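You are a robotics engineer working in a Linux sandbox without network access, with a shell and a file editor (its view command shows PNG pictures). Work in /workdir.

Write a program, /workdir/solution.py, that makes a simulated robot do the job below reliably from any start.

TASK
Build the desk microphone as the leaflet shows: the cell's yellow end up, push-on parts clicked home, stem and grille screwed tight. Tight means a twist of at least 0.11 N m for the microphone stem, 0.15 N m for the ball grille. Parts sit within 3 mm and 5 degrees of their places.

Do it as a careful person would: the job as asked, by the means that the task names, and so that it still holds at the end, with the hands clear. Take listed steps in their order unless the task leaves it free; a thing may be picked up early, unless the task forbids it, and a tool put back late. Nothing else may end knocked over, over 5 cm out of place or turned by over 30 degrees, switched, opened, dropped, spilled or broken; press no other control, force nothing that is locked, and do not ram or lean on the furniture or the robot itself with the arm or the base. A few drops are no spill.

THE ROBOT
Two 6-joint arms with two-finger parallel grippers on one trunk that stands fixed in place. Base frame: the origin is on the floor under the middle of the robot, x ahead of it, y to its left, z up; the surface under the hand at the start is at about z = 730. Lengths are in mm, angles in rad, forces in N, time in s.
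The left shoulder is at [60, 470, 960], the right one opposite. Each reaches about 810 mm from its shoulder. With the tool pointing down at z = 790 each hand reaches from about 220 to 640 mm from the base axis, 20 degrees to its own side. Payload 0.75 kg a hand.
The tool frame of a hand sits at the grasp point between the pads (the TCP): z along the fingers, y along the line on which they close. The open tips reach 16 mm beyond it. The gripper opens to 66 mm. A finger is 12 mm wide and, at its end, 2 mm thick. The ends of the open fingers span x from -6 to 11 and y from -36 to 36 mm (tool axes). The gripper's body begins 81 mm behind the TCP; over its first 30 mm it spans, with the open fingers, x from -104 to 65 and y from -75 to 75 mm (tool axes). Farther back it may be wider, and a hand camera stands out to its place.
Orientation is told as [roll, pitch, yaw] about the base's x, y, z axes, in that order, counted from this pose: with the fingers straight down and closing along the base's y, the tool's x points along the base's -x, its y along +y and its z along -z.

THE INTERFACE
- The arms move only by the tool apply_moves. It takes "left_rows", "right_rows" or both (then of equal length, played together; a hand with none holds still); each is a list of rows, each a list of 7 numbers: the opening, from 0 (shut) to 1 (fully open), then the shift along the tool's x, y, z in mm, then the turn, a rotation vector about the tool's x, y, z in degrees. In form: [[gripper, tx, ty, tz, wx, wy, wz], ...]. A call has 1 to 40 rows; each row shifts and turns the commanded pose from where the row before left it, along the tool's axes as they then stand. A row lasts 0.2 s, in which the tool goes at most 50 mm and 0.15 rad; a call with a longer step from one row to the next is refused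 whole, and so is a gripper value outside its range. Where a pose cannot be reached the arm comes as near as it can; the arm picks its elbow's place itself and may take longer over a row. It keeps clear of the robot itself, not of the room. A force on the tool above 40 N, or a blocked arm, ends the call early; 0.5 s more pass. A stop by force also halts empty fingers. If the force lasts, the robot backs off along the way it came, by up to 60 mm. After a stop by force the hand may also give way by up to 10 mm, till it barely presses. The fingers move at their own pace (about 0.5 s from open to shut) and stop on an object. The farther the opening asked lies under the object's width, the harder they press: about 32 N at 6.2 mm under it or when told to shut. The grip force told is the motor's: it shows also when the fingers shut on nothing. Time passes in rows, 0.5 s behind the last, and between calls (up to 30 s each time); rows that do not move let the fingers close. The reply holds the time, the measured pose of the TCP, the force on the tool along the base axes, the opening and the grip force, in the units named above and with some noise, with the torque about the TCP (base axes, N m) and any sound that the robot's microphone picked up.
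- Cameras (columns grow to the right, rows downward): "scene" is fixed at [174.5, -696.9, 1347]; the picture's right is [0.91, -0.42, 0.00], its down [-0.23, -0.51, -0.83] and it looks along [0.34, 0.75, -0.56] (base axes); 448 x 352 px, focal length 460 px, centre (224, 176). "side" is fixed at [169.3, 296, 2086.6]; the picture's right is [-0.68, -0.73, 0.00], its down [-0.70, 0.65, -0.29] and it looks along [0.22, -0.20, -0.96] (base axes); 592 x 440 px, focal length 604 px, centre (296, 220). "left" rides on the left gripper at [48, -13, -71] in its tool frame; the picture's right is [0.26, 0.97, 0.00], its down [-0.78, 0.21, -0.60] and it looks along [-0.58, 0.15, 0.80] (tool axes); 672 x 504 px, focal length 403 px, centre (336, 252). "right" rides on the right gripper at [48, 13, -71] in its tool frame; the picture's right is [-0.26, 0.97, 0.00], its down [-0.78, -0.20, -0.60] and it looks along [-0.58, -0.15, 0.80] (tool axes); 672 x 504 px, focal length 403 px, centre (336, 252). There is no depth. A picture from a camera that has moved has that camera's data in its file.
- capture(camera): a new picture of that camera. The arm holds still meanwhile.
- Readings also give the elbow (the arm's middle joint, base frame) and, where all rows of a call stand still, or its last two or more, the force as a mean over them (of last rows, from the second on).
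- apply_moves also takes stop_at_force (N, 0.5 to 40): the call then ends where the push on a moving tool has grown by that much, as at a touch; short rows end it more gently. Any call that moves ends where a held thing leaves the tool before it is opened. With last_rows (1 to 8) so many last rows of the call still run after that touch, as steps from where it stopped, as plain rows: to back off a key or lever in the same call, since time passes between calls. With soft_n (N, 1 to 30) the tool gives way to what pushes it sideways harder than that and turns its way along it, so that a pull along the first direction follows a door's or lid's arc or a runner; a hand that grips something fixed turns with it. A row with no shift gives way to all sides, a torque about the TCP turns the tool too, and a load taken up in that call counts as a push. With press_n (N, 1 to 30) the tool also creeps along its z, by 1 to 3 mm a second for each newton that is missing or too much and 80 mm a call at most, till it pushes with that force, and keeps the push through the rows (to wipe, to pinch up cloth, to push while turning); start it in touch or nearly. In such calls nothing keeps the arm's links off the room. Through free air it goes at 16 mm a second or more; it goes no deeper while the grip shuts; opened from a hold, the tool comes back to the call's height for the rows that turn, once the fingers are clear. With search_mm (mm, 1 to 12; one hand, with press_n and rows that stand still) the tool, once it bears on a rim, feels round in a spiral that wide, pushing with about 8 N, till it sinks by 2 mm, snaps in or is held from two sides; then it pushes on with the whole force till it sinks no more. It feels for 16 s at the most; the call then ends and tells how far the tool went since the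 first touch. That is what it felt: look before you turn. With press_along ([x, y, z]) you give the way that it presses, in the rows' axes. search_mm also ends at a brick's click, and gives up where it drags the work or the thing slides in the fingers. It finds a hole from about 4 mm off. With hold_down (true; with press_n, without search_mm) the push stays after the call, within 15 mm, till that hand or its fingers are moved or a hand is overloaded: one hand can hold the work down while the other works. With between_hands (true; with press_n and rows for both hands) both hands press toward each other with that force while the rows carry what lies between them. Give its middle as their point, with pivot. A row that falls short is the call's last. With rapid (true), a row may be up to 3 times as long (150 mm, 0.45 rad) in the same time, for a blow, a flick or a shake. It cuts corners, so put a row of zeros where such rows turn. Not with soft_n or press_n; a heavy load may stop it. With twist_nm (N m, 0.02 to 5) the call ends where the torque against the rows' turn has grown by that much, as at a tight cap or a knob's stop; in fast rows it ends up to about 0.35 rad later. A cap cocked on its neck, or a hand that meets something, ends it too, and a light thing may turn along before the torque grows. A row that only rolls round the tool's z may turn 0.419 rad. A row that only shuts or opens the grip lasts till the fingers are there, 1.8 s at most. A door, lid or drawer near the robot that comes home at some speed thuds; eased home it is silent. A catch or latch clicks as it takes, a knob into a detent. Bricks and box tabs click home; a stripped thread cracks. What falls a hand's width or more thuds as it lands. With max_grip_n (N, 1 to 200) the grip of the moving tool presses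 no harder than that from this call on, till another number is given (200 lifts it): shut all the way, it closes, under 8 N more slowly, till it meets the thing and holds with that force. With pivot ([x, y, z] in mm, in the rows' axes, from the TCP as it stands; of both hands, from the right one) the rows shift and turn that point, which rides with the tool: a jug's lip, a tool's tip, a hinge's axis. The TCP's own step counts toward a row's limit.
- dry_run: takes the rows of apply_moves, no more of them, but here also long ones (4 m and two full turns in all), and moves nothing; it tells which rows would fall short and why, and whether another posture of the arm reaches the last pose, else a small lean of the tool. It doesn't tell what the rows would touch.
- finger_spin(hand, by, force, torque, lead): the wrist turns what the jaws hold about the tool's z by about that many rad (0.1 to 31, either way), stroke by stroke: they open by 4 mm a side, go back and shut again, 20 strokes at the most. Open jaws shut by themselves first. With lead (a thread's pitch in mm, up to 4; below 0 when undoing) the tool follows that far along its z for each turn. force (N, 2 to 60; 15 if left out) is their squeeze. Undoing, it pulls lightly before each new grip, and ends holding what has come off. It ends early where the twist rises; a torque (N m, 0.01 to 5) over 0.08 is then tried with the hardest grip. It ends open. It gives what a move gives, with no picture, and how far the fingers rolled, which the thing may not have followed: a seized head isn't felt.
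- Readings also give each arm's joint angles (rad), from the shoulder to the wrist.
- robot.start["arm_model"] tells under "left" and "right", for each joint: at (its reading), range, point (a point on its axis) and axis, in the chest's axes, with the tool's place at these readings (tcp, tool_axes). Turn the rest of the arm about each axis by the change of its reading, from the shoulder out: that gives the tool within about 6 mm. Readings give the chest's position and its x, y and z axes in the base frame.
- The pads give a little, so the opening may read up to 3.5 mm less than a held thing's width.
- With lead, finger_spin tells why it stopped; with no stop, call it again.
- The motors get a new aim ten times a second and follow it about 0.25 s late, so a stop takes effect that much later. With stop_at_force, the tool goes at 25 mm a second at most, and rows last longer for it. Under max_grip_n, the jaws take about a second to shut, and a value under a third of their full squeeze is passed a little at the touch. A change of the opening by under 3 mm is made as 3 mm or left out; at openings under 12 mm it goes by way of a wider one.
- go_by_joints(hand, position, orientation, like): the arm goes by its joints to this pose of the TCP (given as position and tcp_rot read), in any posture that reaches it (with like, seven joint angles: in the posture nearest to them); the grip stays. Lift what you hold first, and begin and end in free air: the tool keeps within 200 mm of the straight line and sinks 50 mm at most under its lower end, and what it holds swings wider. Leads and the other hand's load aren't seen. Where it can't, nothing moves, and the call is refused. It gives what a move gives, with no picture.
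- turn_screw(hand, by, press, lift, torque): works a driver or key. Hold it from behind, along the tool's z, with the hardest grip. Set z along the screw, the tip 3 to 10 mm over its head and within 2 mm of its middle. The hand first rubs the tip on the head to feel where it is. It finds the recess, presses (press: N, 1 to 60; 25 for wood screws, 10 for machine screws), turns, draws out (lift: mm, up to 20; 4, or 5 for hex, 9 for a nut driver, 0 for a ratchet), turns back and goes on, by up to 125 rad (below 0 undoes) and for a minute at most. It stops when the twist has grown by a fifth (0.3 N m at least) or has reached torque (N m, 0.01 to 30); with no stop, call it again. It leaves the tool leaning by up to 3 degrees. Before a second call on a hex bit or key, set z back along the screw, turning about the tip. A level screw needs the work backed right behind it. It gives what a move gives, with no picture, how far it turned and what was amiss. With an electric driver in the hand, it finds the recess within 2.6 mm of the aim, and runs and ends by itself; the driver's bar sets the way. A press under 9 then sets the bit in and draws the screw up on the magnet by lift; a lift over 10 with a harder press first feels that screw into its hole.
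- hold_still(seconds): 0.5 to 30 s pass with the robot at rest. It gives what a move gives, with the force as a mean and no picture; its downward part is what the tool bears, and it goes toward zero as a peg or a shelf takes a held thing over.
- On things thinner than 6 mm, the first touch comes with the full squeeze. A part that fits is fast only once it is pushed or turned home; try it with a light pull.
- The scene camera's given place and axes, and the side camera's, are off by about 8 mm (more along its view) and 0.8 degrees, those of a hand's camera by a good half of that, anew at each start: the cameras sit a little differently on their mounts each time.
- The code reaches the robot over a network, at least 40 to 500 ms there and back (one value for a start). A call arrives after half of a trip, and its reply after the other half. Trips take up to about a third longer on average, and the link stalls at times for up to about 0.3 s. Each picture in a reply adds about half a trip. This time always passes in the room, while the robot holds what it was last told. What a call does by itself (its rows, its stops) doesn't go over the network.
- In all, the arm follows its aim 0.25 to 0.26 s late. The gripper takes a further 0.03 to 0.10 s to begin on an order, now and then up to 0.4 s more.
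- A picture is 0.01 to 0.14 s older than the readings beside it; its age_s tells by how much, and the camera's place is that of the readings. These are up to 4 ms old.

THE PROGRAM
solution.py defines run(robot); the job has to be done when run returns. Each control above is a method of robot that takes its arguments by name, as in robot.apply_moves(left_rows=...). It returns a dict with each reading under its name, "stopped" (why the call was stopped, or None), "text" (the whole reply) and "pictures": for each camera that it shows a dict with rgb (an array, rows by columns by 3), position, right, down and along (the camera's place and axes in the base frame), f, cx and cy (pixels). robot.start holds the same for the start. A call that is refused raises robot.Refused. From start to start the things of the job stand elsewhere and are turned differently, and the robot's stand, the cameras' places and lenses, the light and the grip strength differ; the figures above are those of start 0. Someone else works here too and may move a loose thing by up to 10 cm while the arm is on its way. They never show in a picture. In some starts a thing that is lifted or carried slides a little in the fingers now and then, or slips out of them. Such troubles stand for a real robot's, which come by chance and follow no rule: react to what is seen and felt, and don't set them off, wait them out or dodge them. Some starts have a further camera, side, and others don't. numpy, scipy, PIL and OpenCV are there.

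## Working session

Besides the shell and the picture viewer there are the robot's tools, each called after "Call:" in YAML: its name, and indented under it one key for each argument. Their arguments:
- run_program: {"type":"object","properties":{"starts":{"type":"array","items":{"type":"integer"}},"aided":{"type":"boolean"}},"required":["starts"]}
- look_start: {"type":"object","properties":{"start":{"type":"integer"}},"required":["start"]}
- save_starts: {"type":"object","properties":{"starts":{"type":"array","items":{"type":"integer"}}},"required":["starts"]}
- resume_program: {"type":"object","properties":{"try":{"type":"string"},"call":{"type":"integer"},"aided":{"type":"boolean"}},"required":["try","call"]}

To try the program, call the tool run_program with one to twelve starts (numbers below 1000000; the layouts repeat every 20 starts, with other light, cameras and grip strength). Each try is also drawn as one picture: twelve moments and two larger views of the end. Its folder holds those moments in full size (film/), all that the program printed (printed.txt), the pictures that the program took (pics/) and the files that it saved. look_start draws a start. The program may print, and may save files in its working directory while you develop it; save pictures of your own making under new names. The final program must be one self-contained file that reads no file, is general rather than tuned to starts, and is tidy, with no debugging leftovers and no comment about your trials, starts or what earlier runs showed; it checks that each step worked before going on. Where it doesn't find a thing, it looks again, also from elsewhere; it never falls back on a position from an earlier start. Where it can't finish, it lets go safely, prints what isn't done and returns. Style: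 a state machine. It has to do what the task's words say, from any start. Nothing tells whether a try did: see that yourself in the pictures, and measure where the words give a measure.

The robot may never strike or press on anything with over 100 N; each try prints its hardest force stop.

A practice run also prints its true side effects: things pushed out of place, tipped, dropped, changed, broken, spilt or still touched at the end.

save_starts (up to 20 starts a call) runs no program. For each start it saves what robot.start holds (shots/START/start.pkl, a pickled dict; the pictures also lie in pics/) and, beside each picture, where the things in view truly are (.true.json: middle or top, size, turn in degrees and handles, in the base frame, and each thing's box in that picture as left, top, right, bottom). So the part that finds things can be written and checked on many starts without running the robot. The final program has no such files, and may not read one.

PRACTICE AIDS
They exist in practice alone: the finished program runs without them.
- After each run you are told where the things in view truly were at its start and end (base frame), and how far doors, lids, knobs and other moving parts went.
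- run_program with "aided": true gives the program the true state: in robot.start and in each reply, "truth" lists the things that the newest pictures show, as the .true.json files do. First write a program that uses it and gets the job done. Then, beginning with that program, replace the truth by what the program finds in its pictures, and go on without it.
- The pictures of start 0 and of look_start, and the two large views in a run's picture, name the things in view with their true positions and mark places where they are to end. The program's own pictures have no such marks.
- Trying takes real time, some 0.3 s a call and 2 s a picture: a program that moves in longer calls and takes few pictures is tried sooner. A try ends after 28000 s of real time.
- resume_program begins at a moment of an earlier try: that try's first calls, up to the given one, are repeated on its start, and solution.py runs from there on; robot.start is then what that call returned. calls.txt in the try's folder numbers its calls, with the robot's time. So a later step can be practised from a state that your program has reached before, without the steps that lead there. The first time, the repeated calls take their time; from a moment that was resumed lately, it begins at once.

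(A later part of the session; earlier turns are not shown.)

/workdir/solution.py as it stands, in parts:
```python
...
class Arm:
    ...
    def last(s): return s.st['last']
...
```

```bash
cd /workdir/runs/002_start0; ls . pics film; head -60 printed.txt; cat calls.txt | cut -c1-200 | head -40
```

```text
.:
calls.txt
film
film.png
pics
printed.txt
solution.py

film:
00_0s.png
01_7s.png
02_7s.png
03_15s.png
04_15s.png
05_21s.png
06_21s.png
07_27s.png
08_27s.png
09_33s.png
10_33s.png
11_33s.png

pics:
000_left.json
000_left.png
000_right.json
000_right.png
000_scene.json
000_scene.png
000_side.json
000_side.png
003_left.json
003_left.png
005_left.json
005_left.png
008_left.json
008_left.png
010_left.json
010_left.png
012_left.json
012_left.png
014_left.json
014_left.png
017_left.json
017_left.png
019_left.json
019_left.png
021_left.json
021_left.png
024_left.json
024_left.png
027_right.json
027_right.png
030_right.json
030_right.png
032_right.json
032_right.png
034_right.json
034_right.png
037_right.json
037_right.png
/workdir/runs/002_start0 ['.link', 'solution.py', 'printed.txt', 'pics'] 3.13.15 (main, Aug  5 2026, 12:25:43) [GCC 15.3.0] 2
right t 1.4 cmd [ 380. -250. 1050.] err [ 1.3  2.2 -3.3] [ 0.   0.4 -0.2] F [4.8, 4.0, 1.1] w 65.9 None []
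clock: 1.4
left_position: [378.6, 175.5, 999.1]
left_tcp_rot: [0.01, 0.014, -0.003]
left_ft_force: [3.5, -3.0, 1.6]
left_wrist_torque: [0.02, 0.04, 0.02]
left_width: 65.9
left_grasp_force: 0.1
left_joint angles: [0.745, 0.278, 0.0, 1.407, 0.002, 1.477, 0.742]
left_elbow: [162.0, 375.0, 1232.2]
right_position: [381.3, -247.8, 1046.7]
right_tcp_rot: [0.0, 0.007, -0.003]
right_ft_force: [4.8, 4.0, 1.1]
right_wrist_torque: [0.02, -0.07, -0.07]
right_width: 65.9
right_grasp_force: 0.1
right_joint angles: [0.604, 0.11, 0.0, 1.48, 0.003, 1.559, 0.606]
right_elbow: [136.1, -417.8, 1252.0]
right joints allow a turn about the tool's z of: [2.443, -3.665]
chest position: [0.1, 0.1, 960.1]
chest axes: [[1.0, 0.0, 0.0], [0.0, 1.0, 0.0], [0.0, 0.0, 1.0]]
dict_keys(['stopped', 'text', 'clock', 'left_position', 'left_tcp_rot', 'left_ft_force', 'left_wrist_torque', 'left_width', 'left_grasp_force', 'left_joint angles', 'left_elbow', 'right_position', 'right_tcp_rot', 'right_ft_force', 'right_wrist_torque', 'right_width', 'right_grasp_force', 'right_joint angles', 'right_elbow', "right joints allow a turn about the tool's z of", 'chest position', 'chest axes', 'truth', 'pictures'])
left t 3.1 cmd [480. 185. 930.] err [-0.4 -0.8  5.8] [-0.4  0.2  0.2] F [1.3, -0.7, 1.6] w 65.9 None []
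left t 4.7 cmd [ 540.  185. 1030.] err [-2.7  0.5 -0.7] [0.1 0.4 0.1] F [-5.8, 3.5, -1.6] w 65.9 None []
left t 6.7 cmd [480.  65. 930.] err [-3.4  1.8  0.6] [ 0.2  0.5 -0.2] F [-4.6, 5.8, -0.2] w 65.9 None []
left t 8.2 cmd [ 540.   65. 1030.] err [-1.3  0.5 -2.4] [0.2 0.3 0. ] F [-7.5, 7.7, -2.2] w 65.9 None []
left t 10.0 cmd [480. -55. 930.] err [21.4 46.8 38.8] [ 0.4  0.4 -0.3] F [-2.2, 3.6, 0.1] w 65.9 None []
left t 11.1 cmd [ 540.  -55. 1030.] err [-38.5  46.8 -61.2] [ 0.3  0.4 -0.4] F [-2.8, 4.0, 0.2] w 65.9 None []
taken
left t 15.1 cmd [364. 361. 830.] err [-32.5  45.9 -56.2] [-0.7 -0.9 -0. ] F [1.3, 0.2, 1.4] w 65.9 None []
left t 17.2 cmd [356. 160. 830.] err [-37.7  50.3 -59. ] [-0.2 -0.2 -0.1] F [-2.1, 4.0, 2.1] w 65.9 None []
left t 19.1 cmd [473.  50. 830.] err [-44.7  53.9 -59.9] [ 1.2  1.  -0.4] F [-12.0, 10.4, 4.7] w 65.1 None []
left t 21.2 cmd [432. 282. 800.] err [-26.8  17.4 -42.9] [-2.5 -3.1 -1.8] F [3.0, -12.2, 18.0] w 64.0 None []
left t 23.0 cmd [400. 282. 950.] err [-40.3  50.4 -67.2] [-0.   0.9  0.1] F [0.1, 0.3, -2.8] w 65.9 None []
right t 25.5 cmd [339.  24. 830.] err [-1.4 -0.9  1.1] [-0.5 -0.   0.4] F [-4.3, -8.1, 0.6] w 65.9 None []
right t 27.2 cmd [393. -57. 800.] err [ -2.1  -0.5 -10.1] [-1.   0.6 -0.4] F [5.7, 6.9, -3.3] w 65.9 None []
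right t 28.7 cmd [ 367. -157.  800.] err [-0.9  1.  -6.5] [-0.5  0.5 -0.2] F [3.5, 4.9, -2.2] w 65.9 None []
right t 30.9 cmd [ 572. -218.  830.] err [-2.4  2.   1. ] [ 0.3  0.4 -0.4] F [-9.0, -3.7, 0.3] w 65.9 None []
right t 32.6 cmd [ 504. -329.  830.] err [ 0.9  2.3 -9.5] [ 0.2  1.1 -0.2] F [5.4, 1.1, -1.7] w 65.9 None []
1 1.4 s apply_moves
2 3.1 s apply_moves
3 3.3 s capture
4 4.7 s apply_moves
5 4.8 s capture
6 6.7 s apply_moves
7 6.8 s capture
8 8.2 s apply_moves
9 8.4 s capture
10 10.0 s apply_moves
11 10.1 s capture
12 11.1 s apply_moves
13 11.3 s capture
14 15.1 s apply_moves
15 15.2 s capture
16 17.2 s apply_moves
17 17.3 s capture
18 19.1 s apply_moves
19 19.3 s capture
20 21.2 s apply_moves
21 21.4 s capture
22 23.0 s apply_moves
23 25.5 s apply_moves
24 25.8 s capture
25 27.2 s apply_moves
26 27.4 s capture
27 28.7 s apply_moves
28 28.9 s capture
29 30.9 s apply_moves
30 31.0 s capture
31 32.6 s apply_moves
32 32.8 s capture
```

```bash
cd /workdir; cat > dev/mont.py <<'E'
import sys,cv2,numpy as np,os
# usage: mont.py out cols scale rot files...
out,cols,sc,rot=sys.argv[1],int(sys.argv[2]),float(sys.argv[3]),int(sys.argv[4])
ims=[]
for f in sys.argv[5:]:
    crop=None
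    if ':' in f: f,c=f.split(':'); crop=list(map(int,c.split(',')))
    i=cv2.imread(f)
    if crop: i=i[crop[1]:crop[3],crop[0]:crop[2]]
    if rot: i=i[::-1,::-1].copy()
    i=cv2.resize(i,None,fx=sc,fy=sc,interpolation=cv2.INTER_CUBIC if sc>1 else cv2.INTER_AREA)
    cv2.putText(i,os.path.basename(f)[:-4],(3,14),0,0.5,(0,255,255),1)
    ims.append(i)
h=max(i.shape[0] for i in ims); w=max(i.shape[1] for i in ims)
ims=[cv2.copyMakeBorder(i,0,h-i.shape[0],0,w-i.shape[1],0) for i in ims]
while len(ims)%cols: ims.append(ims[0]*0)
cv2.imwrite(out,np.vstack([np.hstack(ims[r:r+cols]) for r in range(0,len(ims),cols)]))
E
P=runs/002_start0/pics; python3 dev/mont.py v/a.png 2 1.3 1 $P/003_left.png $P/005_left.png $P/008_left.png $P/010_left.png
```

```text
(no output)
```

View /workdir/v/a.png

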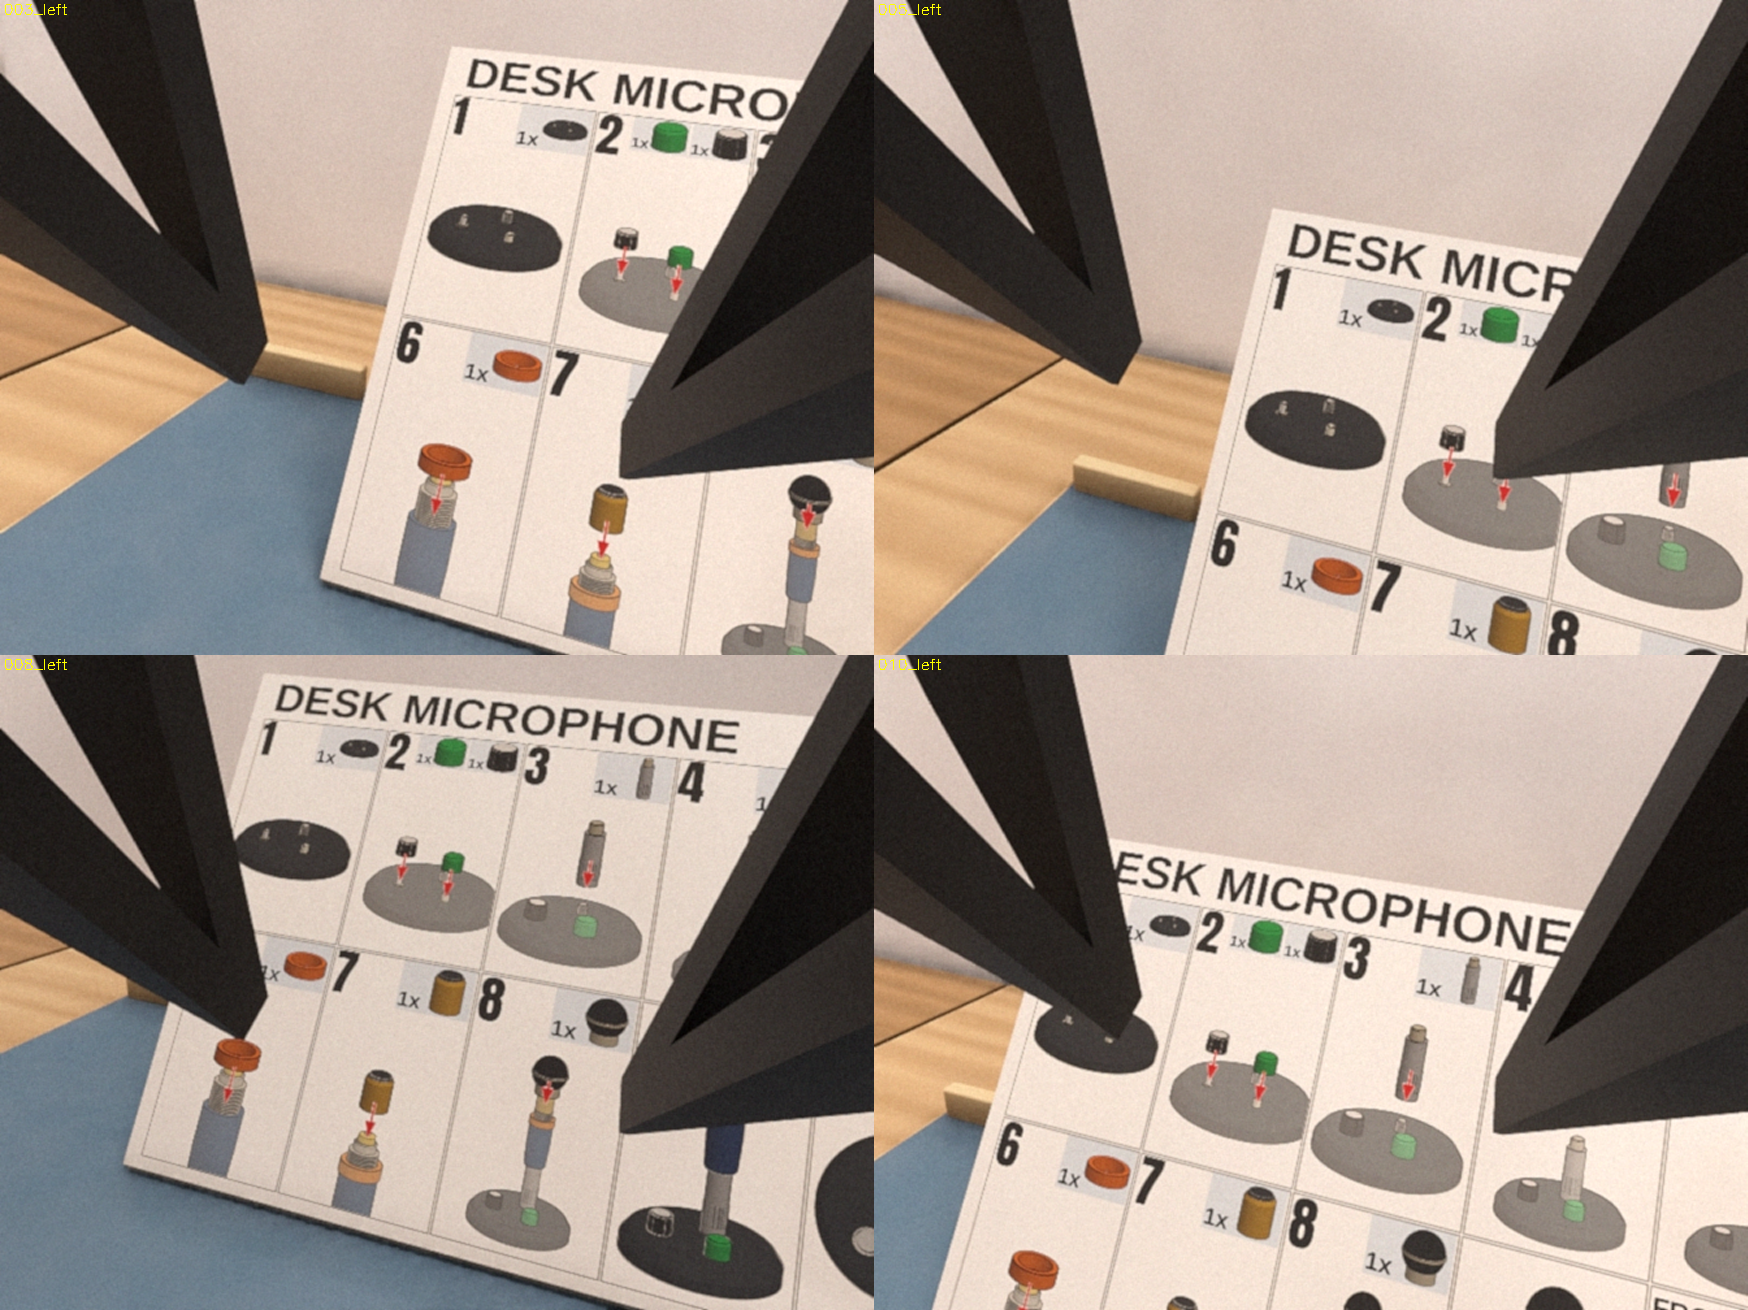

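```bash
cd /workdir; P=runs/002_start0/pics; python3 dev/mont.py v/a.png 3 0.9 1 $P/017_left.png $P/021_left.png $P/027_right.png $P/030_right.png $P/032_right.png $P/034_right.png $P/037_right.png $P/014_left.png $P/019_left.png
```

```text
(no output)
```

View /workdir/v/a.png

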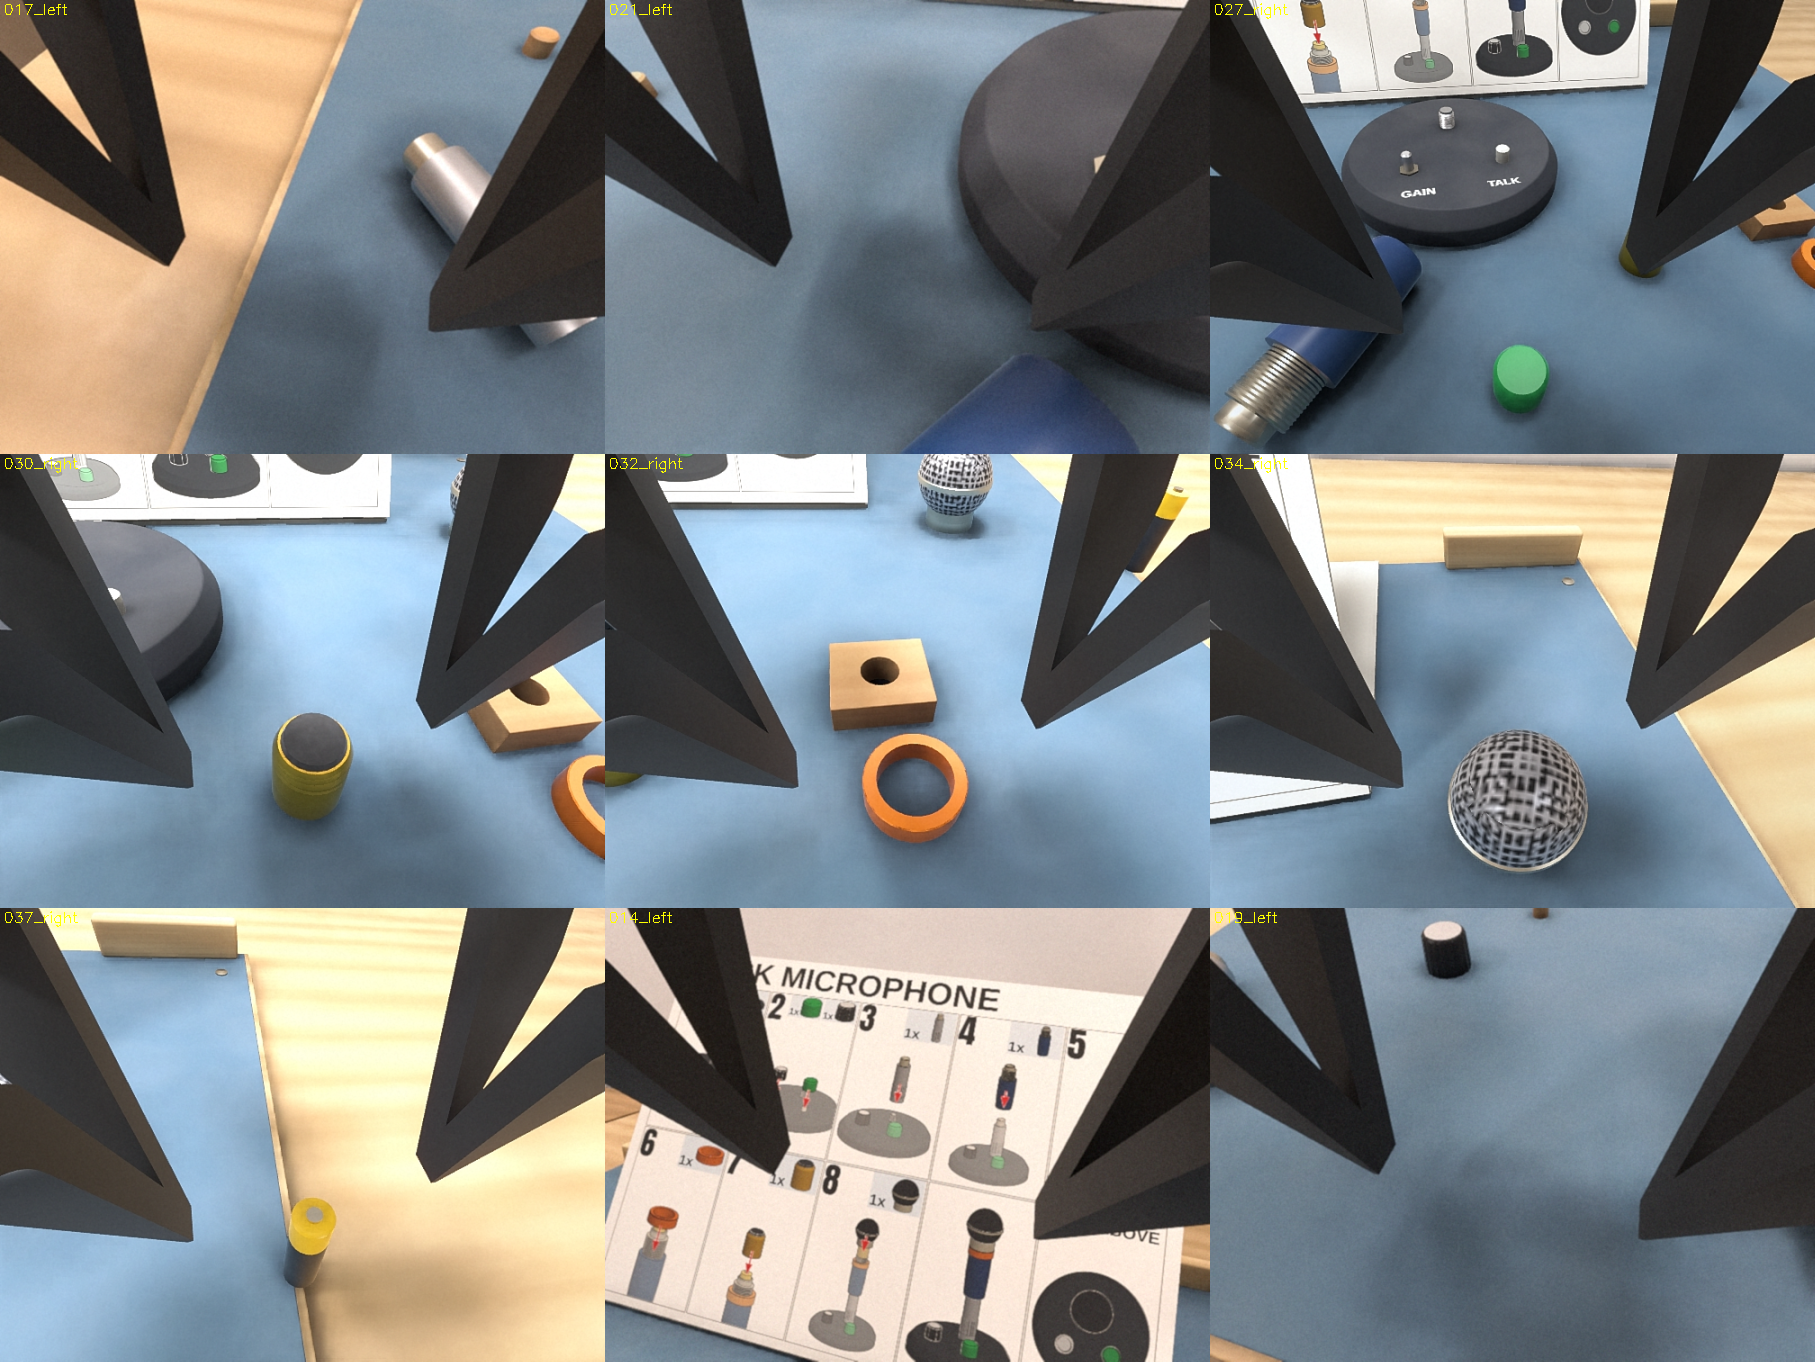

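```bash
cd /workdir; cat > dev/kin.py <<'E'
import numpy as np, cv2, pickle, time
from scipy.spatial.transform import Rotation as Rot
R0=np.diag([-1.,1.,-1.])
def rpy2R(a): return Rot.from_euler('xyz',a).as_matrix()@R0
def R2rpy(R): return Rot.from_matrix(R@R0).as_euler('xyz')
def rv(R): return Rot.from_matrix(R).as_rotvec()
def mat(v): return Rot.from_rotvec(v).as_matrix()
def D(r=0,p=0,y=0): return rpy2R(np.radians([r,p,y]))
def Rx(a): c,s=np.cos(a),np.sin(a); return np.array([[1,0,0],[0,c,-s],[0,s,c]])
def Ry(a): c,s=np.cos(a),np.sin(a); return np.array([[c,0,s],[0,1,0],[-s,0,c]])
def Rz(a): c,s=np.cos(a),np.sin(a); return np.array([[c,-s,0],[s,c,0],[0,0,1]])
UP=np.array([59.55,0,300.]); FORE=300.; HAND=199.7
LO=np.array([-3.05,-1.81,0.2,-3.05,-1.83,-3.05]); HI=np.array([3.05,1.2217,3.1,3.05,2.19,3.05])
def sgn(side): return 1 if side=='right' else -1
def shoulder(side): return np.array([60.,-470.*sgn(side),960.])
def fk(side,q,full=False):
    s=sgn(side); S=shoulder(side)
    A=Rz(s*q[0]); B=A@Ry(q[1]); E=S+B@UP; C=B@Ry(q[2]); W=E+C[:,2]*FORE
    Dm=C@Rz(s*q[3]); F=Dm@Ry(q[4]); G=F@Rz(s*q[5]); P=W+G[:,2]*HAND
    if full: return P,G,[S,S,E,W,W,W],[s*A[:,2],B[:,1],C[:,1],s*C[:,2],F[:,1],s*G[:,2]]
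    return P,G
def jac(side,q):
    P,G,pts,ax=fk(side,q,True)
    return np.array([np.r_[np.cross(a,P-p),a] for p,a in zip(pts,ax)]).T
def ik(side,p,R,like=None):
    s=sgn(side); w=np.array(p)-R[:,2]*HAND-shoulder(side)
    a=np.arctan2(w[1],w[0]); r=np.hypot(w[0],w[1]); d=np.hypot(r,w[2]); U=np.linalg.norm(UP); off=np.arctan2(UP[0],UP[2])
    c=(d*d-U*U-FORE*FORE)/(2*U*FORE)
    if abs(c)>1: return None
    b=np.arccos(c); q2=np.arctan2(r,w[2])-np.arctan2(FORE*np.sin(b),U+FORE*c)-off; q3=b+off
    M=(Rz(a)@Ry(q2+q3)).T@R
    q5=np.arccos(np.clip(M[2,2],-1,1)); q4=np.arctan2(M[1,2],M[0,2]); q6=np.arctan2(M[2,1],-M[2,0])
    q=np.array([s*a,q2,q3,s*q4,q5,s*q6])
    if like is not None:
        wr=lambda x:(x+np.pi)%(2*np.pi)-np.pi
        q_=np.array([q[0],q[1],q[2],wr(q[3]+np.pi),-q[4],wr(q[5]+np.pi)])
        if np.abs(q_-like).sum()<np.abs(q-like).sum(): q=q_
    return q
def ok(q,m=0.03): return q is not None and (q>LO+m).all() and (q<HI-m).all()
def q6(o,side): return np.delete(np.array(o[side+'_joint angles']),2)
E
python3 - <<'E'
import sys; sys.path.insert(0,'/workdir/dev')
from kin import *
for s in range(0,20,4):
    st=pickle.load(open(f'/workdir/shots/{s}/start.pkl','rb'))
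    for side in ('left','right'):
        m=st['arm_model'][side]; q=np.delete(m['at'],2)
        p,R=fk(side,q)
        print(side,np.round(p-np.array(m['tcp'])-[0,0,960],2),np.round(rv(R@np.array(m['tool_axes'])),4), np.round(ik(side,st[side+'_position'],rpy2R(st[side+'_tcp_rot']))-q,4))
E
```

```text
left [-0.03  0.02  0.11] [-0.      0.0007 -0.0007] [ 0.0001 -0.0005  0.0007 -0.0009 -0.0004 -0.0001]
right [-0.07 -0.02  0.02] [-0.0001  0.0009  0.0006] [ 0.0002 -0.0009  0.0014 -0.0007 -0.0021  0.0017]
left [-0.07  0.03  0.08] [-0.      0.0008 -0.0007] [-0.0003 -0.     -0.     -0.0003 -0.0008 -0.0005]
right [-0.12 -0.03  0.02] [-0.      0.0008  0.0009] [ 0.0004  0.0002 -0.0002 -0.0007 -0.0013  0.0015]
left [-0.11  0.01  0.01] [ 0.0001  0.0008 -0.0009] [ 0.0002 -0.0005  0.0004 -0.0012 -0.0007  0.0017]
right [-0.12 -0.05 -0.04] [-0.0001  0.0009  0.0008] [ 0.0001  0.0004 -0.0008 -0.0003 -0.0001  0.001 ]
left [-0.12 -0.03  0.09] [-0.      0.0008 -0.0009] [ 0.0006 -0.0004  0.0003 -0.0016 -0.0004  0.0012]
right [-0.03 -0.03  0.09] [0.0001 0.0008 0.0008] [ 0.     -0.0004  0.0008 -0.     -0.0013  0.0006]
left [-0.08  0.03  0.04] [-0.      0.0009 -0.0007] [-0.0002  0.0002  0.0005 -0.0004 -0.0018  0.0001]
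right [-0.08  0.02  0.05] [-0.      0.0007  0.0007] [ 0.     -0.0012  0.002  -0.0004 -0.002   0.0009]
```

```bash
cd /workdir; cat > dev/lib1.py <<'E'
class Log:
    def __init__(s,robot):
        s.r=robot; s.log=[]; s.last=robot.start; s.Refused=robot.Refused; s.add('start',{},robot.start)
    def add(s,n,k,o):
        d={a:b for a,b in o.items() if a!='pictures'}
        d['pictures']={c:{**{a:b for a,b in p.items() if a!='rgb'},'png':cv2.imencode('.png',p['rgb'][:,:,::-1])[1]} for c,p in o.get('pictures',{}).items()}
        s.log.append(dict(name=n,args=k,out=d))
    def __getattr__(s,n):
        f=getattr(s.r,n)
        def g(**k):
            o=f(**k); s.add(n,k,o)
            if 'left_position' in o: s.last=o
            return o
        return g
    def note(s,**k): s.log[-1].update(k)
    def save(s): pickle.dump(s.log,open('log.pkl','wb'))
class Arm:
    def __init__(s,robot,side):
        s.r=robot; s.side=side; s.g=1.0
        s.cp,s.cR=s.p.copy(),s.R.copy()
    @property
    def p(s): return np.array(s.r.last[s.side+'_position'])
    @property
    def R(s): return rpy2R(s.r.last[s.side+'_tcp_rot'])
    def rows(s,p,R,step=40,ang=0.13,g=None):
        if g is not None: s.g=g
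        w=rv(s.cR.T@R); d=np.array(p)-s.cp
        n=max(1,int(np.ceil(max(np.linalg.norm(d)/step,np.linalg.norm(w)/ang))))
        out=[]; Rk=s.cR
        for k in range(n):
            out.append([s.g]+list(Rk.T@(d/n))+list(np.degrees(w/n)))
            Rk=Rk@mat(w/n)
            assert ok(ik(s.side,s.cp+d*(k+1)/n,Rk),0.0),('unreachable',p)
        s.cp,s.cR=np.array(p,float),R
        return [[float(x) for x in r] for r in out]
    def call(s,rows,**k):
        o=s.r.apply_moves(**{s.side+'_rows':rows},**k); s.r.note(side=s.side,cp=s.cp,cR=s.cR)
        return o
    def go(s,p,R,g=None,step=40,wait=0,quiet=False,**k):
        rows=s.rows(p,R,g=g,step=step)
        o=s.call(rows+[[s.g,0,0,0,0,0,0]]*wait,**k)
        if not quiet: print(s.side,'t',o['clock'],'cmd',np.round(s.cp,1),'err',np.round(s.p-s.cp,1),np.round(np.degrees(rv(s.R@s.cR.T)),1),'F',o[s.side+'_ft_force'],'w',o[s.side+'_width'],o['stopped'])
        return o
    def cap(s,cam=None):
        o=s.r.capture(camera=cam or s.side); s.r.note(side=s.side,cp=s.cp,cR=s.cR)
        return o
E
cat > dev/x_cal.py <<'E'
def run(robot):
    r=Log(robot)
    try: main(r)
    finally: r.save()
def main(r):
    L=Arm(r,'left'); R=Arm(r,'right')
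    T={t['name']:t for t in r.last['truth']['things']} if isinstance(r.last['truth'],dict) else {t['name']:t for t in r.last['truth']}
    b=np.array(T['microphone base']['centre'])
    rng=np.random.default_rng(1)
    L.go([300,330,1020],D()); R.go([300,-330,1020],D())
    print(r.dry_run(left_rows=[[1,-500,0,0,0,0,0]])['text'])
    for A,sg in ((L,1),(R,-1)):
        n=0
        while n<36:
            p=np.array([rng.uniform(300,b[0]+10),b[1]+sg*rng.uniform(-100,300),rng.uniform(850,1000)])
            aim=np.array([b[0]+150,b[1]+rng.uniform(-120,120)])-p[:2]
            yaw=np.degrees(np.arctan2(aim[1],aim[0]))+rng.uniform(-15,15)-sg*15
            Rr=D(rng.uniform(-12,12),rng.uniform(-35,0),yaw) if n%2 else D(0,0,yaw)
            if sg*p[1]<-60: continue
            try: A.go(p,Rr,wait=1,quiet=True)
            except AssertionError: continue
            A.cap(); n+=1
        A.go([380,sg*100,900],D(),wait=1); A.cap()
        for y in (-40,-20,0,20,40,20,0,-20,-40,0):
            A.go([380,sg*100,900],D(0,0,y),wait=1,quiet=True); A.cap()
        for ax in range(3):
            for d in [2]*8+[-2]*10:
                A.go(A.cp+np.eye(3)[ax]*d,A.cR,quiet=True)
        o=r.hold_still(seconds=3); r.note(side=A.side,cp=A.cp,cR=A.cR)
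        for g in (0.75,0.5,0.3,0.0,1.0):
            A.go(A.cp,A.cR,g=g,wait=3); A.cap()
        A.go([300,sg*330,1020],D())
E
cat dev/kin.py dev/lib1.py dev/x_cal.py > solution.py
```

```text
(no output)
```

Call:
run_program:
  starts: [0,5,11]
  aided: true

```text
start 0: the program ran to its end; ended at 346 s after 323 calls; force stops 0; side effects: none; picture: runs/003_start0/film.png
truly, at the start (base frame, mm): microphone cell middle [504.0, -329.0, 765.0], turned 100.0 degrees; channel colour ring middle [367.0, -157.0, 745.0], turned 122.0 degrees; gain wheel knob middle [432.0, 282.0, 748.0], turned -44.0 degrees; talk button cap middle [339.0, 24.0, 748.0], turned -111.0 degrees; microphone stem middle [364.0, 361.0, 750.0], turned 39.0 degrees; microphone barrel middle [356.0, 130.0, 756.0], turned 9.0 degrees; ball grille middle [572.0, -218.0, 768.0], turned -110.0 degrees; microphone capsule middle [393.0, -57.0, 753.0], turned 159.0 degrees; microphone base middle [473.0, 50.0, 758.0], turned -90.0 degrees; microphone work board middle [528.0, 50.0, 750.0], turned -90.0 degrees; microphone leaflet middle [692.0, 50.0, 873.0], turned -90.0 degrees
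truly, at the end (base frame, mm): microphone cell middle [504.0, -329.0, 765.0], turned 100.0 degrees; channel colour ring middle [367.0, -157.0, 745.0], turned 122.0 degrees; gain wheel knob middle [432.0, 282.0, 748.0], turned -44.0 degrees; talk button cap middle [339.0, 24.0, 748.0], turned -111.0 degrees; microphone stem middle [364.0, 361.0, 750.0], turned 39.0 degrees; microphone barrel middle [356.0, 130.0, 756.0], turned 9.0 degrees; ball grille middle [572.0, -218.0, 768.0], turned -110.0 degrees; microphone capsule middle [393.0, -57.0, 753.0], turned 159.0 degrees; microphone base middle [473.0, 50.0, 758.0], turned -90.0 degrees
left t 1.7 cmd [ 300.  330. 1020.] err [ 1.4 -1.2  0.5] [-0.3 -0.3  0.3] F [4.5, -2.9, 1.6] w 65.9 None
right t 3.6 cmd [ 300. -330. 1020.] err [ 0.   3.3 -0.2] [ 0.3  0.1 -0.2] F [3.4, 2.3, 0.8] w 65.9 None
left hand would fall short: row 1 (row 1: the arm is stretched; short by 213.0 mm and 0.0 rad; no clear posture reaches the last pose from here)
left t 91.8 cmd [380. 100. 900.] err [-0.7  1.1  0.3] [ 0.4 -0.4  0. ] F [-4.6, 5.2, -0.6] w 65.9 None
left t 164.7 cmd [376.  96. 896.] err [ 1.2 -1.3  4.8] [-0.2 -0.5 -0. ] F [-0.2, 1.2, 0.9] w 50.0 None
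left t 166.7 cmd [376.  96. 896.] err [ 1.7 -1.6  3.3] [-0.4 -0.6 -0. ] F [1.4, -0.8, 1.5] w 33.0 None
left t 168.9 cmd [376.  96. 896.] err [ 0.5 -1.1  3.2] [-0.3 -0.3 -0. ] F [-0.8, 1.5, 0.1] w 19.9 None
left t 170.9 cmd [376.  96. 896.] err [ 1.3 -0.8  3.2] [-0.2 -0.6 -0. ] F [1.0, -0.4, 0.6] w 0.0 None
left t 173.1 cmd [376.  96. 896.] err [ 0.2 -0.2  2.8] [ 0.  -0.3  0. ] F [-2.1, 1.9, 0.9] w 65.9 None
left t 175.5 cmd [ 300.  330. 1020.] err [ 2.1 -1.9 -0.9] [-0.3 -0.4 -0. ] F [2.7, -2.4, 0.3] w 65.9 None
right t 262.7 cmd [ 380. -100.  900.] err [ 0.4 -2.1  1.5] [-0.1  0.4  0.2] F [-4.3, -5.3, -0.4] w 65.9 None
right t 335.5 cmd [ 376. -104.  896.] err [-0.5  2.   3.6] [-0.1  0.1 -0.1] F [0.4, 0.9, 1.0] w 50.0 None
right t 337.4 cmd [ 376. -104.  896.] err [-0.5  1.8  3.3] [-0.1  0.1 -0.1] F [-0.2, 0.7, 0.6] w 33.0 None
right t 339.4 cmd [ 376. -104.  896.] err [-0.5  1.7  3. ] [-0.2  0.1 -0.1] F [-0.3, 0.6, 0.2] w 19.9 None
right t 341.4 cmd [ 376. -104.  896.] err [-0.5  1.5  2.8] [-0.2  0.1 -0.1] F [-0.2, -0.6, 0.0] w 0.0 None
right t 343.6 cmd [ 376. -104.  896.] err [-0.5  1.3  2.6] [-0.2  0.1 -0.1] F [1.4, 1.4, 0.9] w 65.9 None
right t 346.0 cmd [ 300. -330. 1020.] err [2.7 4.9 0.4] [ 0.2 -0.  -0.2] F [2.7, 2.4, 1.6] w 65.9 None

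start 5: the program ran to its end; ended at 336 s after 323 calls; force stops 0; side effects: none; picture: runs/003_start5/film.png
truly, at the start (base frame, mm): microphone cell middle [315.0, -240.0, 765.0], turned 123.0 degrees; channel colour ring middle [496.0, -143.0, 745.0], turned -10.0 degrees; gain wheel knob middle [401.0, 316.0, 748.0], turned 76.0 degrees; talk button cap middle [350.0, -128.0, 748.0], turned -48.0 degrees; microphone stem middle [352.0, 328.0, 750.0], turned 140.0 degrees; microphone barrel middle [321.0, 139.0, 756.0], turned -126.0 degrees; ball grille middle [466.0, -317.0, 768.0], turned -21.0 degrees; microphone capsule middle [416.0, -125.0, 753.0], turned -9.0 degrees; microphone base middle [423.0, 0.0, 758.0], turned -90.0 degrees; microphone work board middle [478.0, 0.0, 750.0], turned -90.0 degrees; microphone leaflet middle [642.0, 0.0, 873.0], turned -90.0 degrees
truly, at the end (base frame, mm): microphone cell middle [315.0, -240.0, 765.0], turned 123.0 degrees; channel colour ring middle [496.0, -143.0, 745.0], turned -10.0 degrees; gain wheel knob middle [401.0, 316.0, 748.0], turned 76.0 degrees; talk button cap middle [350.0, -128.0, 748.0], turned -48.0 degrees; microphone stem middle [352.0, 328.0, 750.0], turned 140.0 degrees; microphone barrel middle [321.0, 139.0, 756.0], turned -126.0 degrees; ball grille middle [466.0, -317.0, 768.0], turned -21.0 degrees; microphone capsule middle [416.0, -125.0, 753.0], turned -9.0 degrees; microphone base middle [423.0, 0.0, 758.0], turned -90.0 degrees
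left t 1.7 cmd [ 300.  330. 1020.] err [-1.1 -1.9 -0.9] [-0.3  0.2  0.1] F [3.0, -2.0, 1.2] w 66.0 None
right t 3.8 cmd [ 300. -330. 1020.] err [ 2.  -0.4  1.8] [0.5 0.5 0.1] F [4.6, 2.7, 2.0] w 66.0 None
left hand would fall short: row 1 (row 1: the arm is stretched; short by 213.0 mm and 0.0 rad; no clear posture reaches the last pose from here)
left t 90.6 cmd [380. 100. 900.] err [-0.3  1.   1. ] [-0.4 -0.   0.3] F [-4.4, 4.4, 0.4] w 66.0 None
left t 161.0 cmd [376.  96. 896.] err [ 1.  -0.3  3.2] [-0.4 -0.3 -0. ] F [-0.5, 0.7, 1.5] w 50.0 None
left t 162.9 cmd [376.  96. 896.] err [ 0.9 -0.3  3. ] [-0.4 -0.2 -0. ] F [-0.7, 2.0, 1.3] w 33.0 None
left t 164.9 cmd [376.  96. 896.] err [ 0.7 -0.4  2.8] [-0.3 -0.2 -0. ] F [-0.6, 2.0, 0.0] w 20.0 None
left t 166.8 cmd [376.  96. 896.] err [ 0.8 -0.3  2.9] [-0.3 -0.2 -0. ] F [-1.0, 2.1, -0.1] w 0.0 None
left t 168.9 cmd [376.  96. 896.] err [ 0.7 -0.3  2.6] [-0.3 -0.2 -0. ] F [-0.7, 1.8, 1.3] w 66.0 None
left t 171.2 cmd [ 300.  330. 1020.] err [ 2.  -4.9 -1.2] [-0.4 -0.1  0.1] F [2.7, -3.4, 1.6] w 66.0 None
right t 254.8 cmd [ 380. -100.  900.] err [-3.8 -1.2  1.8] [ 0.1 -0.2  0.7] F [-4.9, -5.9, -0.1] w 66.0 None
right t 325.3 cmd [ 376. -104.  896.] err [-0.3  1.4  3.3] [ 0.2 -0.2 -0.1] F [2.1, 2.9, 2.1] w 50.0 None
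right t 327.2 cmd [ 376. -104.  896.] err [-0.1  1.2  2.9] [ 0.2 -0.2 -0.1] F [2.0, 2.0, 2.1] w 33.0 None
right t 329.1 cmd [ 376. -104.  896.] err [-0.3  0.8  2.7] [ 0.1 -0.1 -0.1] F [-1.3, -1.3, 0.2] w 20.0 None
right t 331.1 cmd [ 376. -104.  896.] err [0.1 0.8 1.2] [ 0.2 -0.3 -0.1] F [1.6, 2.3, 1.0] w 0.0 None
right t 333.1 cmd [ 376. -104.  896.] err [-0.3 -0.1  0.9] [-0.  -0.2 -0.1] F [0.2, 1.1, 0.5] w 65.6 None
right t 335.5 cmd [ 300. -330. 1020.] err [1.6 2.4 0.8] [ 0.4 -0.4  0.1] F [4.0, 3.0, 1.2] w 65.6 None

start 11: the program ran to its end; ended at 350 s after 323 calls; force stops 0; side effects: none; picture: runs/003_start11/film.png
truly, at the start (base frame, mm): microphone cell middle [466.0, -96.0, 765.0], turned 103.0 degrees; channel colour ring middle [497.0, -271.0, 745.0], turned 168.0 degrees; gain wheel knob middle [333.0, 108.0, 748.0], turned -64.0 degrees; talk button cap middle [298.0, 245.0, 748.0], turned 142.0 degrees; microphone stem middle [379.0, 137.0, 750.0], turned 169.0 degrees; microphone barrel middle [412.0, 305.0, 756.0], turned 50.0 degrees; ball grille middle [306.0, -217.0, 768.0], turned -7.0 degrees; microphone capsule middle [518.0, -322.0, 753.0], turned -51.0 degrees; microphone base middle [423.0, 0.0, 758.0], turned -90.0 degrees; microphone work board middle [478.0, 0.0, 750.0], turned -90.0 degrees; microphone leaflet middle [642.0, 0.0, 873.0], turned -90.0 degrees
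truly, at the end (base frame, mm): microphone cell middle [466.0, -96.0, 765.0], turned 103.0 degrees; channel colour ring middle [497.0, -271.0, 745.0], turned 168.0 degrees; gain wheel knob middle [333.0, 108.0, 748.0], turned -64.0 degrees; talk button cap middle [298.0, 245.0, 748.0], turned 142.0 degrees; microphone stem middle [379.0, 137.0, 750.0], turned 169.0 degrees; microphone barrel middle [412.0, 305.0, 756.0], turned 50.0 degrees; ball grille middle [306.0, -217.0, 768.0], turned -7.0 degrees; microphone capsule middle [518.0, -322.0, 753.0], turned -51.0 degrees; microphone base middle [423.0, 0.0, 758.0], turned -90.0 degrees
left t 1.9 cmd [ 300.  330. 1020.] err [-1.2 -2.7  0.5] [-0.2  0.3  0.4] F [3.2, -1.7, 1.9] w 66.1 None
right t 3.6 cmd [ 300. -330. 1020.] err [-0.9  0.2 -1.4] [ 0.6  0.1 -0. ] F [3.8, 2.5, 2.0] w 66.1 None
left hand would fall short: row 1 (row 1: the arm is stretched; short by 213.0 mm and 0.0 rad; no clear posture reaches the last pose from here)
left t 94.4 cmd [380. 100. 900.] err [-1.   2.4 -1.5] [-0.2  0.2  0.1] F [-3.9, 4.7, -1.0] w 66.1 None
left t 168.4 cmd [376.  96. 896.] err [ 0.1 -1.6  2.3] [-0.5  0.   0. ] F [0.0, 0.0, 0.7] w 50.2 None
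left t 170.3 cmd [376.  96. 896.] err [-0.1 -1.3  1.7] [-0.5  0.1  0. ] F [-0.3, 2.2, 0.9] w 33.1 None
left t 172.3 cmd [376.  96. 896.] err [-0.3 -1.3  1.5] [-0.4  0.1  0. ] F [-0.9, 1.4, 0.2] w 20.1 None
left t 174.4 cmd [376.  96. 896.] err [-0.4 -1.3  1.2] [-0.4  0.1 -0.1] F [-0.7, 0.0, 1.8] w 0.0 None
left t 176.6 cmd [376.  96. 896.] err [-0.4 -1.3  0.9] [-0.4  0.2 -0.1] F [-1.1, 1.6, 0.3] w 66.1 None
left t 179.0 cmd [ 300.  330. 1020.] err [ 2.7 -2.7 -0.9] [-0.6  0.2  0.1] F [3.6, -2.3, 1.0] w 66.1 None
right t 265.6 cmd [ 380. -100.  900.] err [-1.6 -1.   1. ] [-0.3 -0.3  0.8] F [-4.3, -6.1, -0.8] w 66.1 None
right t 339.6 cmd [ 376. -104.  896.] err [-0.1  0.6  3.1] [ 0.  -0.3  0. ] F [-2.0, -0.9, 1.4] w 50.2 None
right t 341.6 cmd [ 376. -104.  896.] err [-0.4  0.8  2.9] [-0.  -0.2 -0.1] F [0.3, -0.4, 0.3] w 33.1 None
right t 343.7 cmd [ 376. -104.  896.] err [0.  0.9 2.4] [ 0.2 -0.3 -0.1] F [-1.1, -0.4, 0.5] w 20.1 None
right t 345.7 cmd [ 376. -104.  896.] err [ 0.1 -0.3  2.2] [-0.2 -0.3 -0. ] F [-1.3, -2.4, 0.0] w 0.0 None
right t 347.9 cmd [ 376. -104.  896.] err [-0.1  0.1  2.2] [-0.1 -0.2 -0.1] F [-0.9, -1.1, -0.2] w 66.1 None
right t 350.4 cmd [ 300. -330. 1020.] err [ 1.9  1.4 -0.5] [ 0.4 -0.2 -0.1] F [3.0, 3.4, 0.4] w 66.1 None
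```

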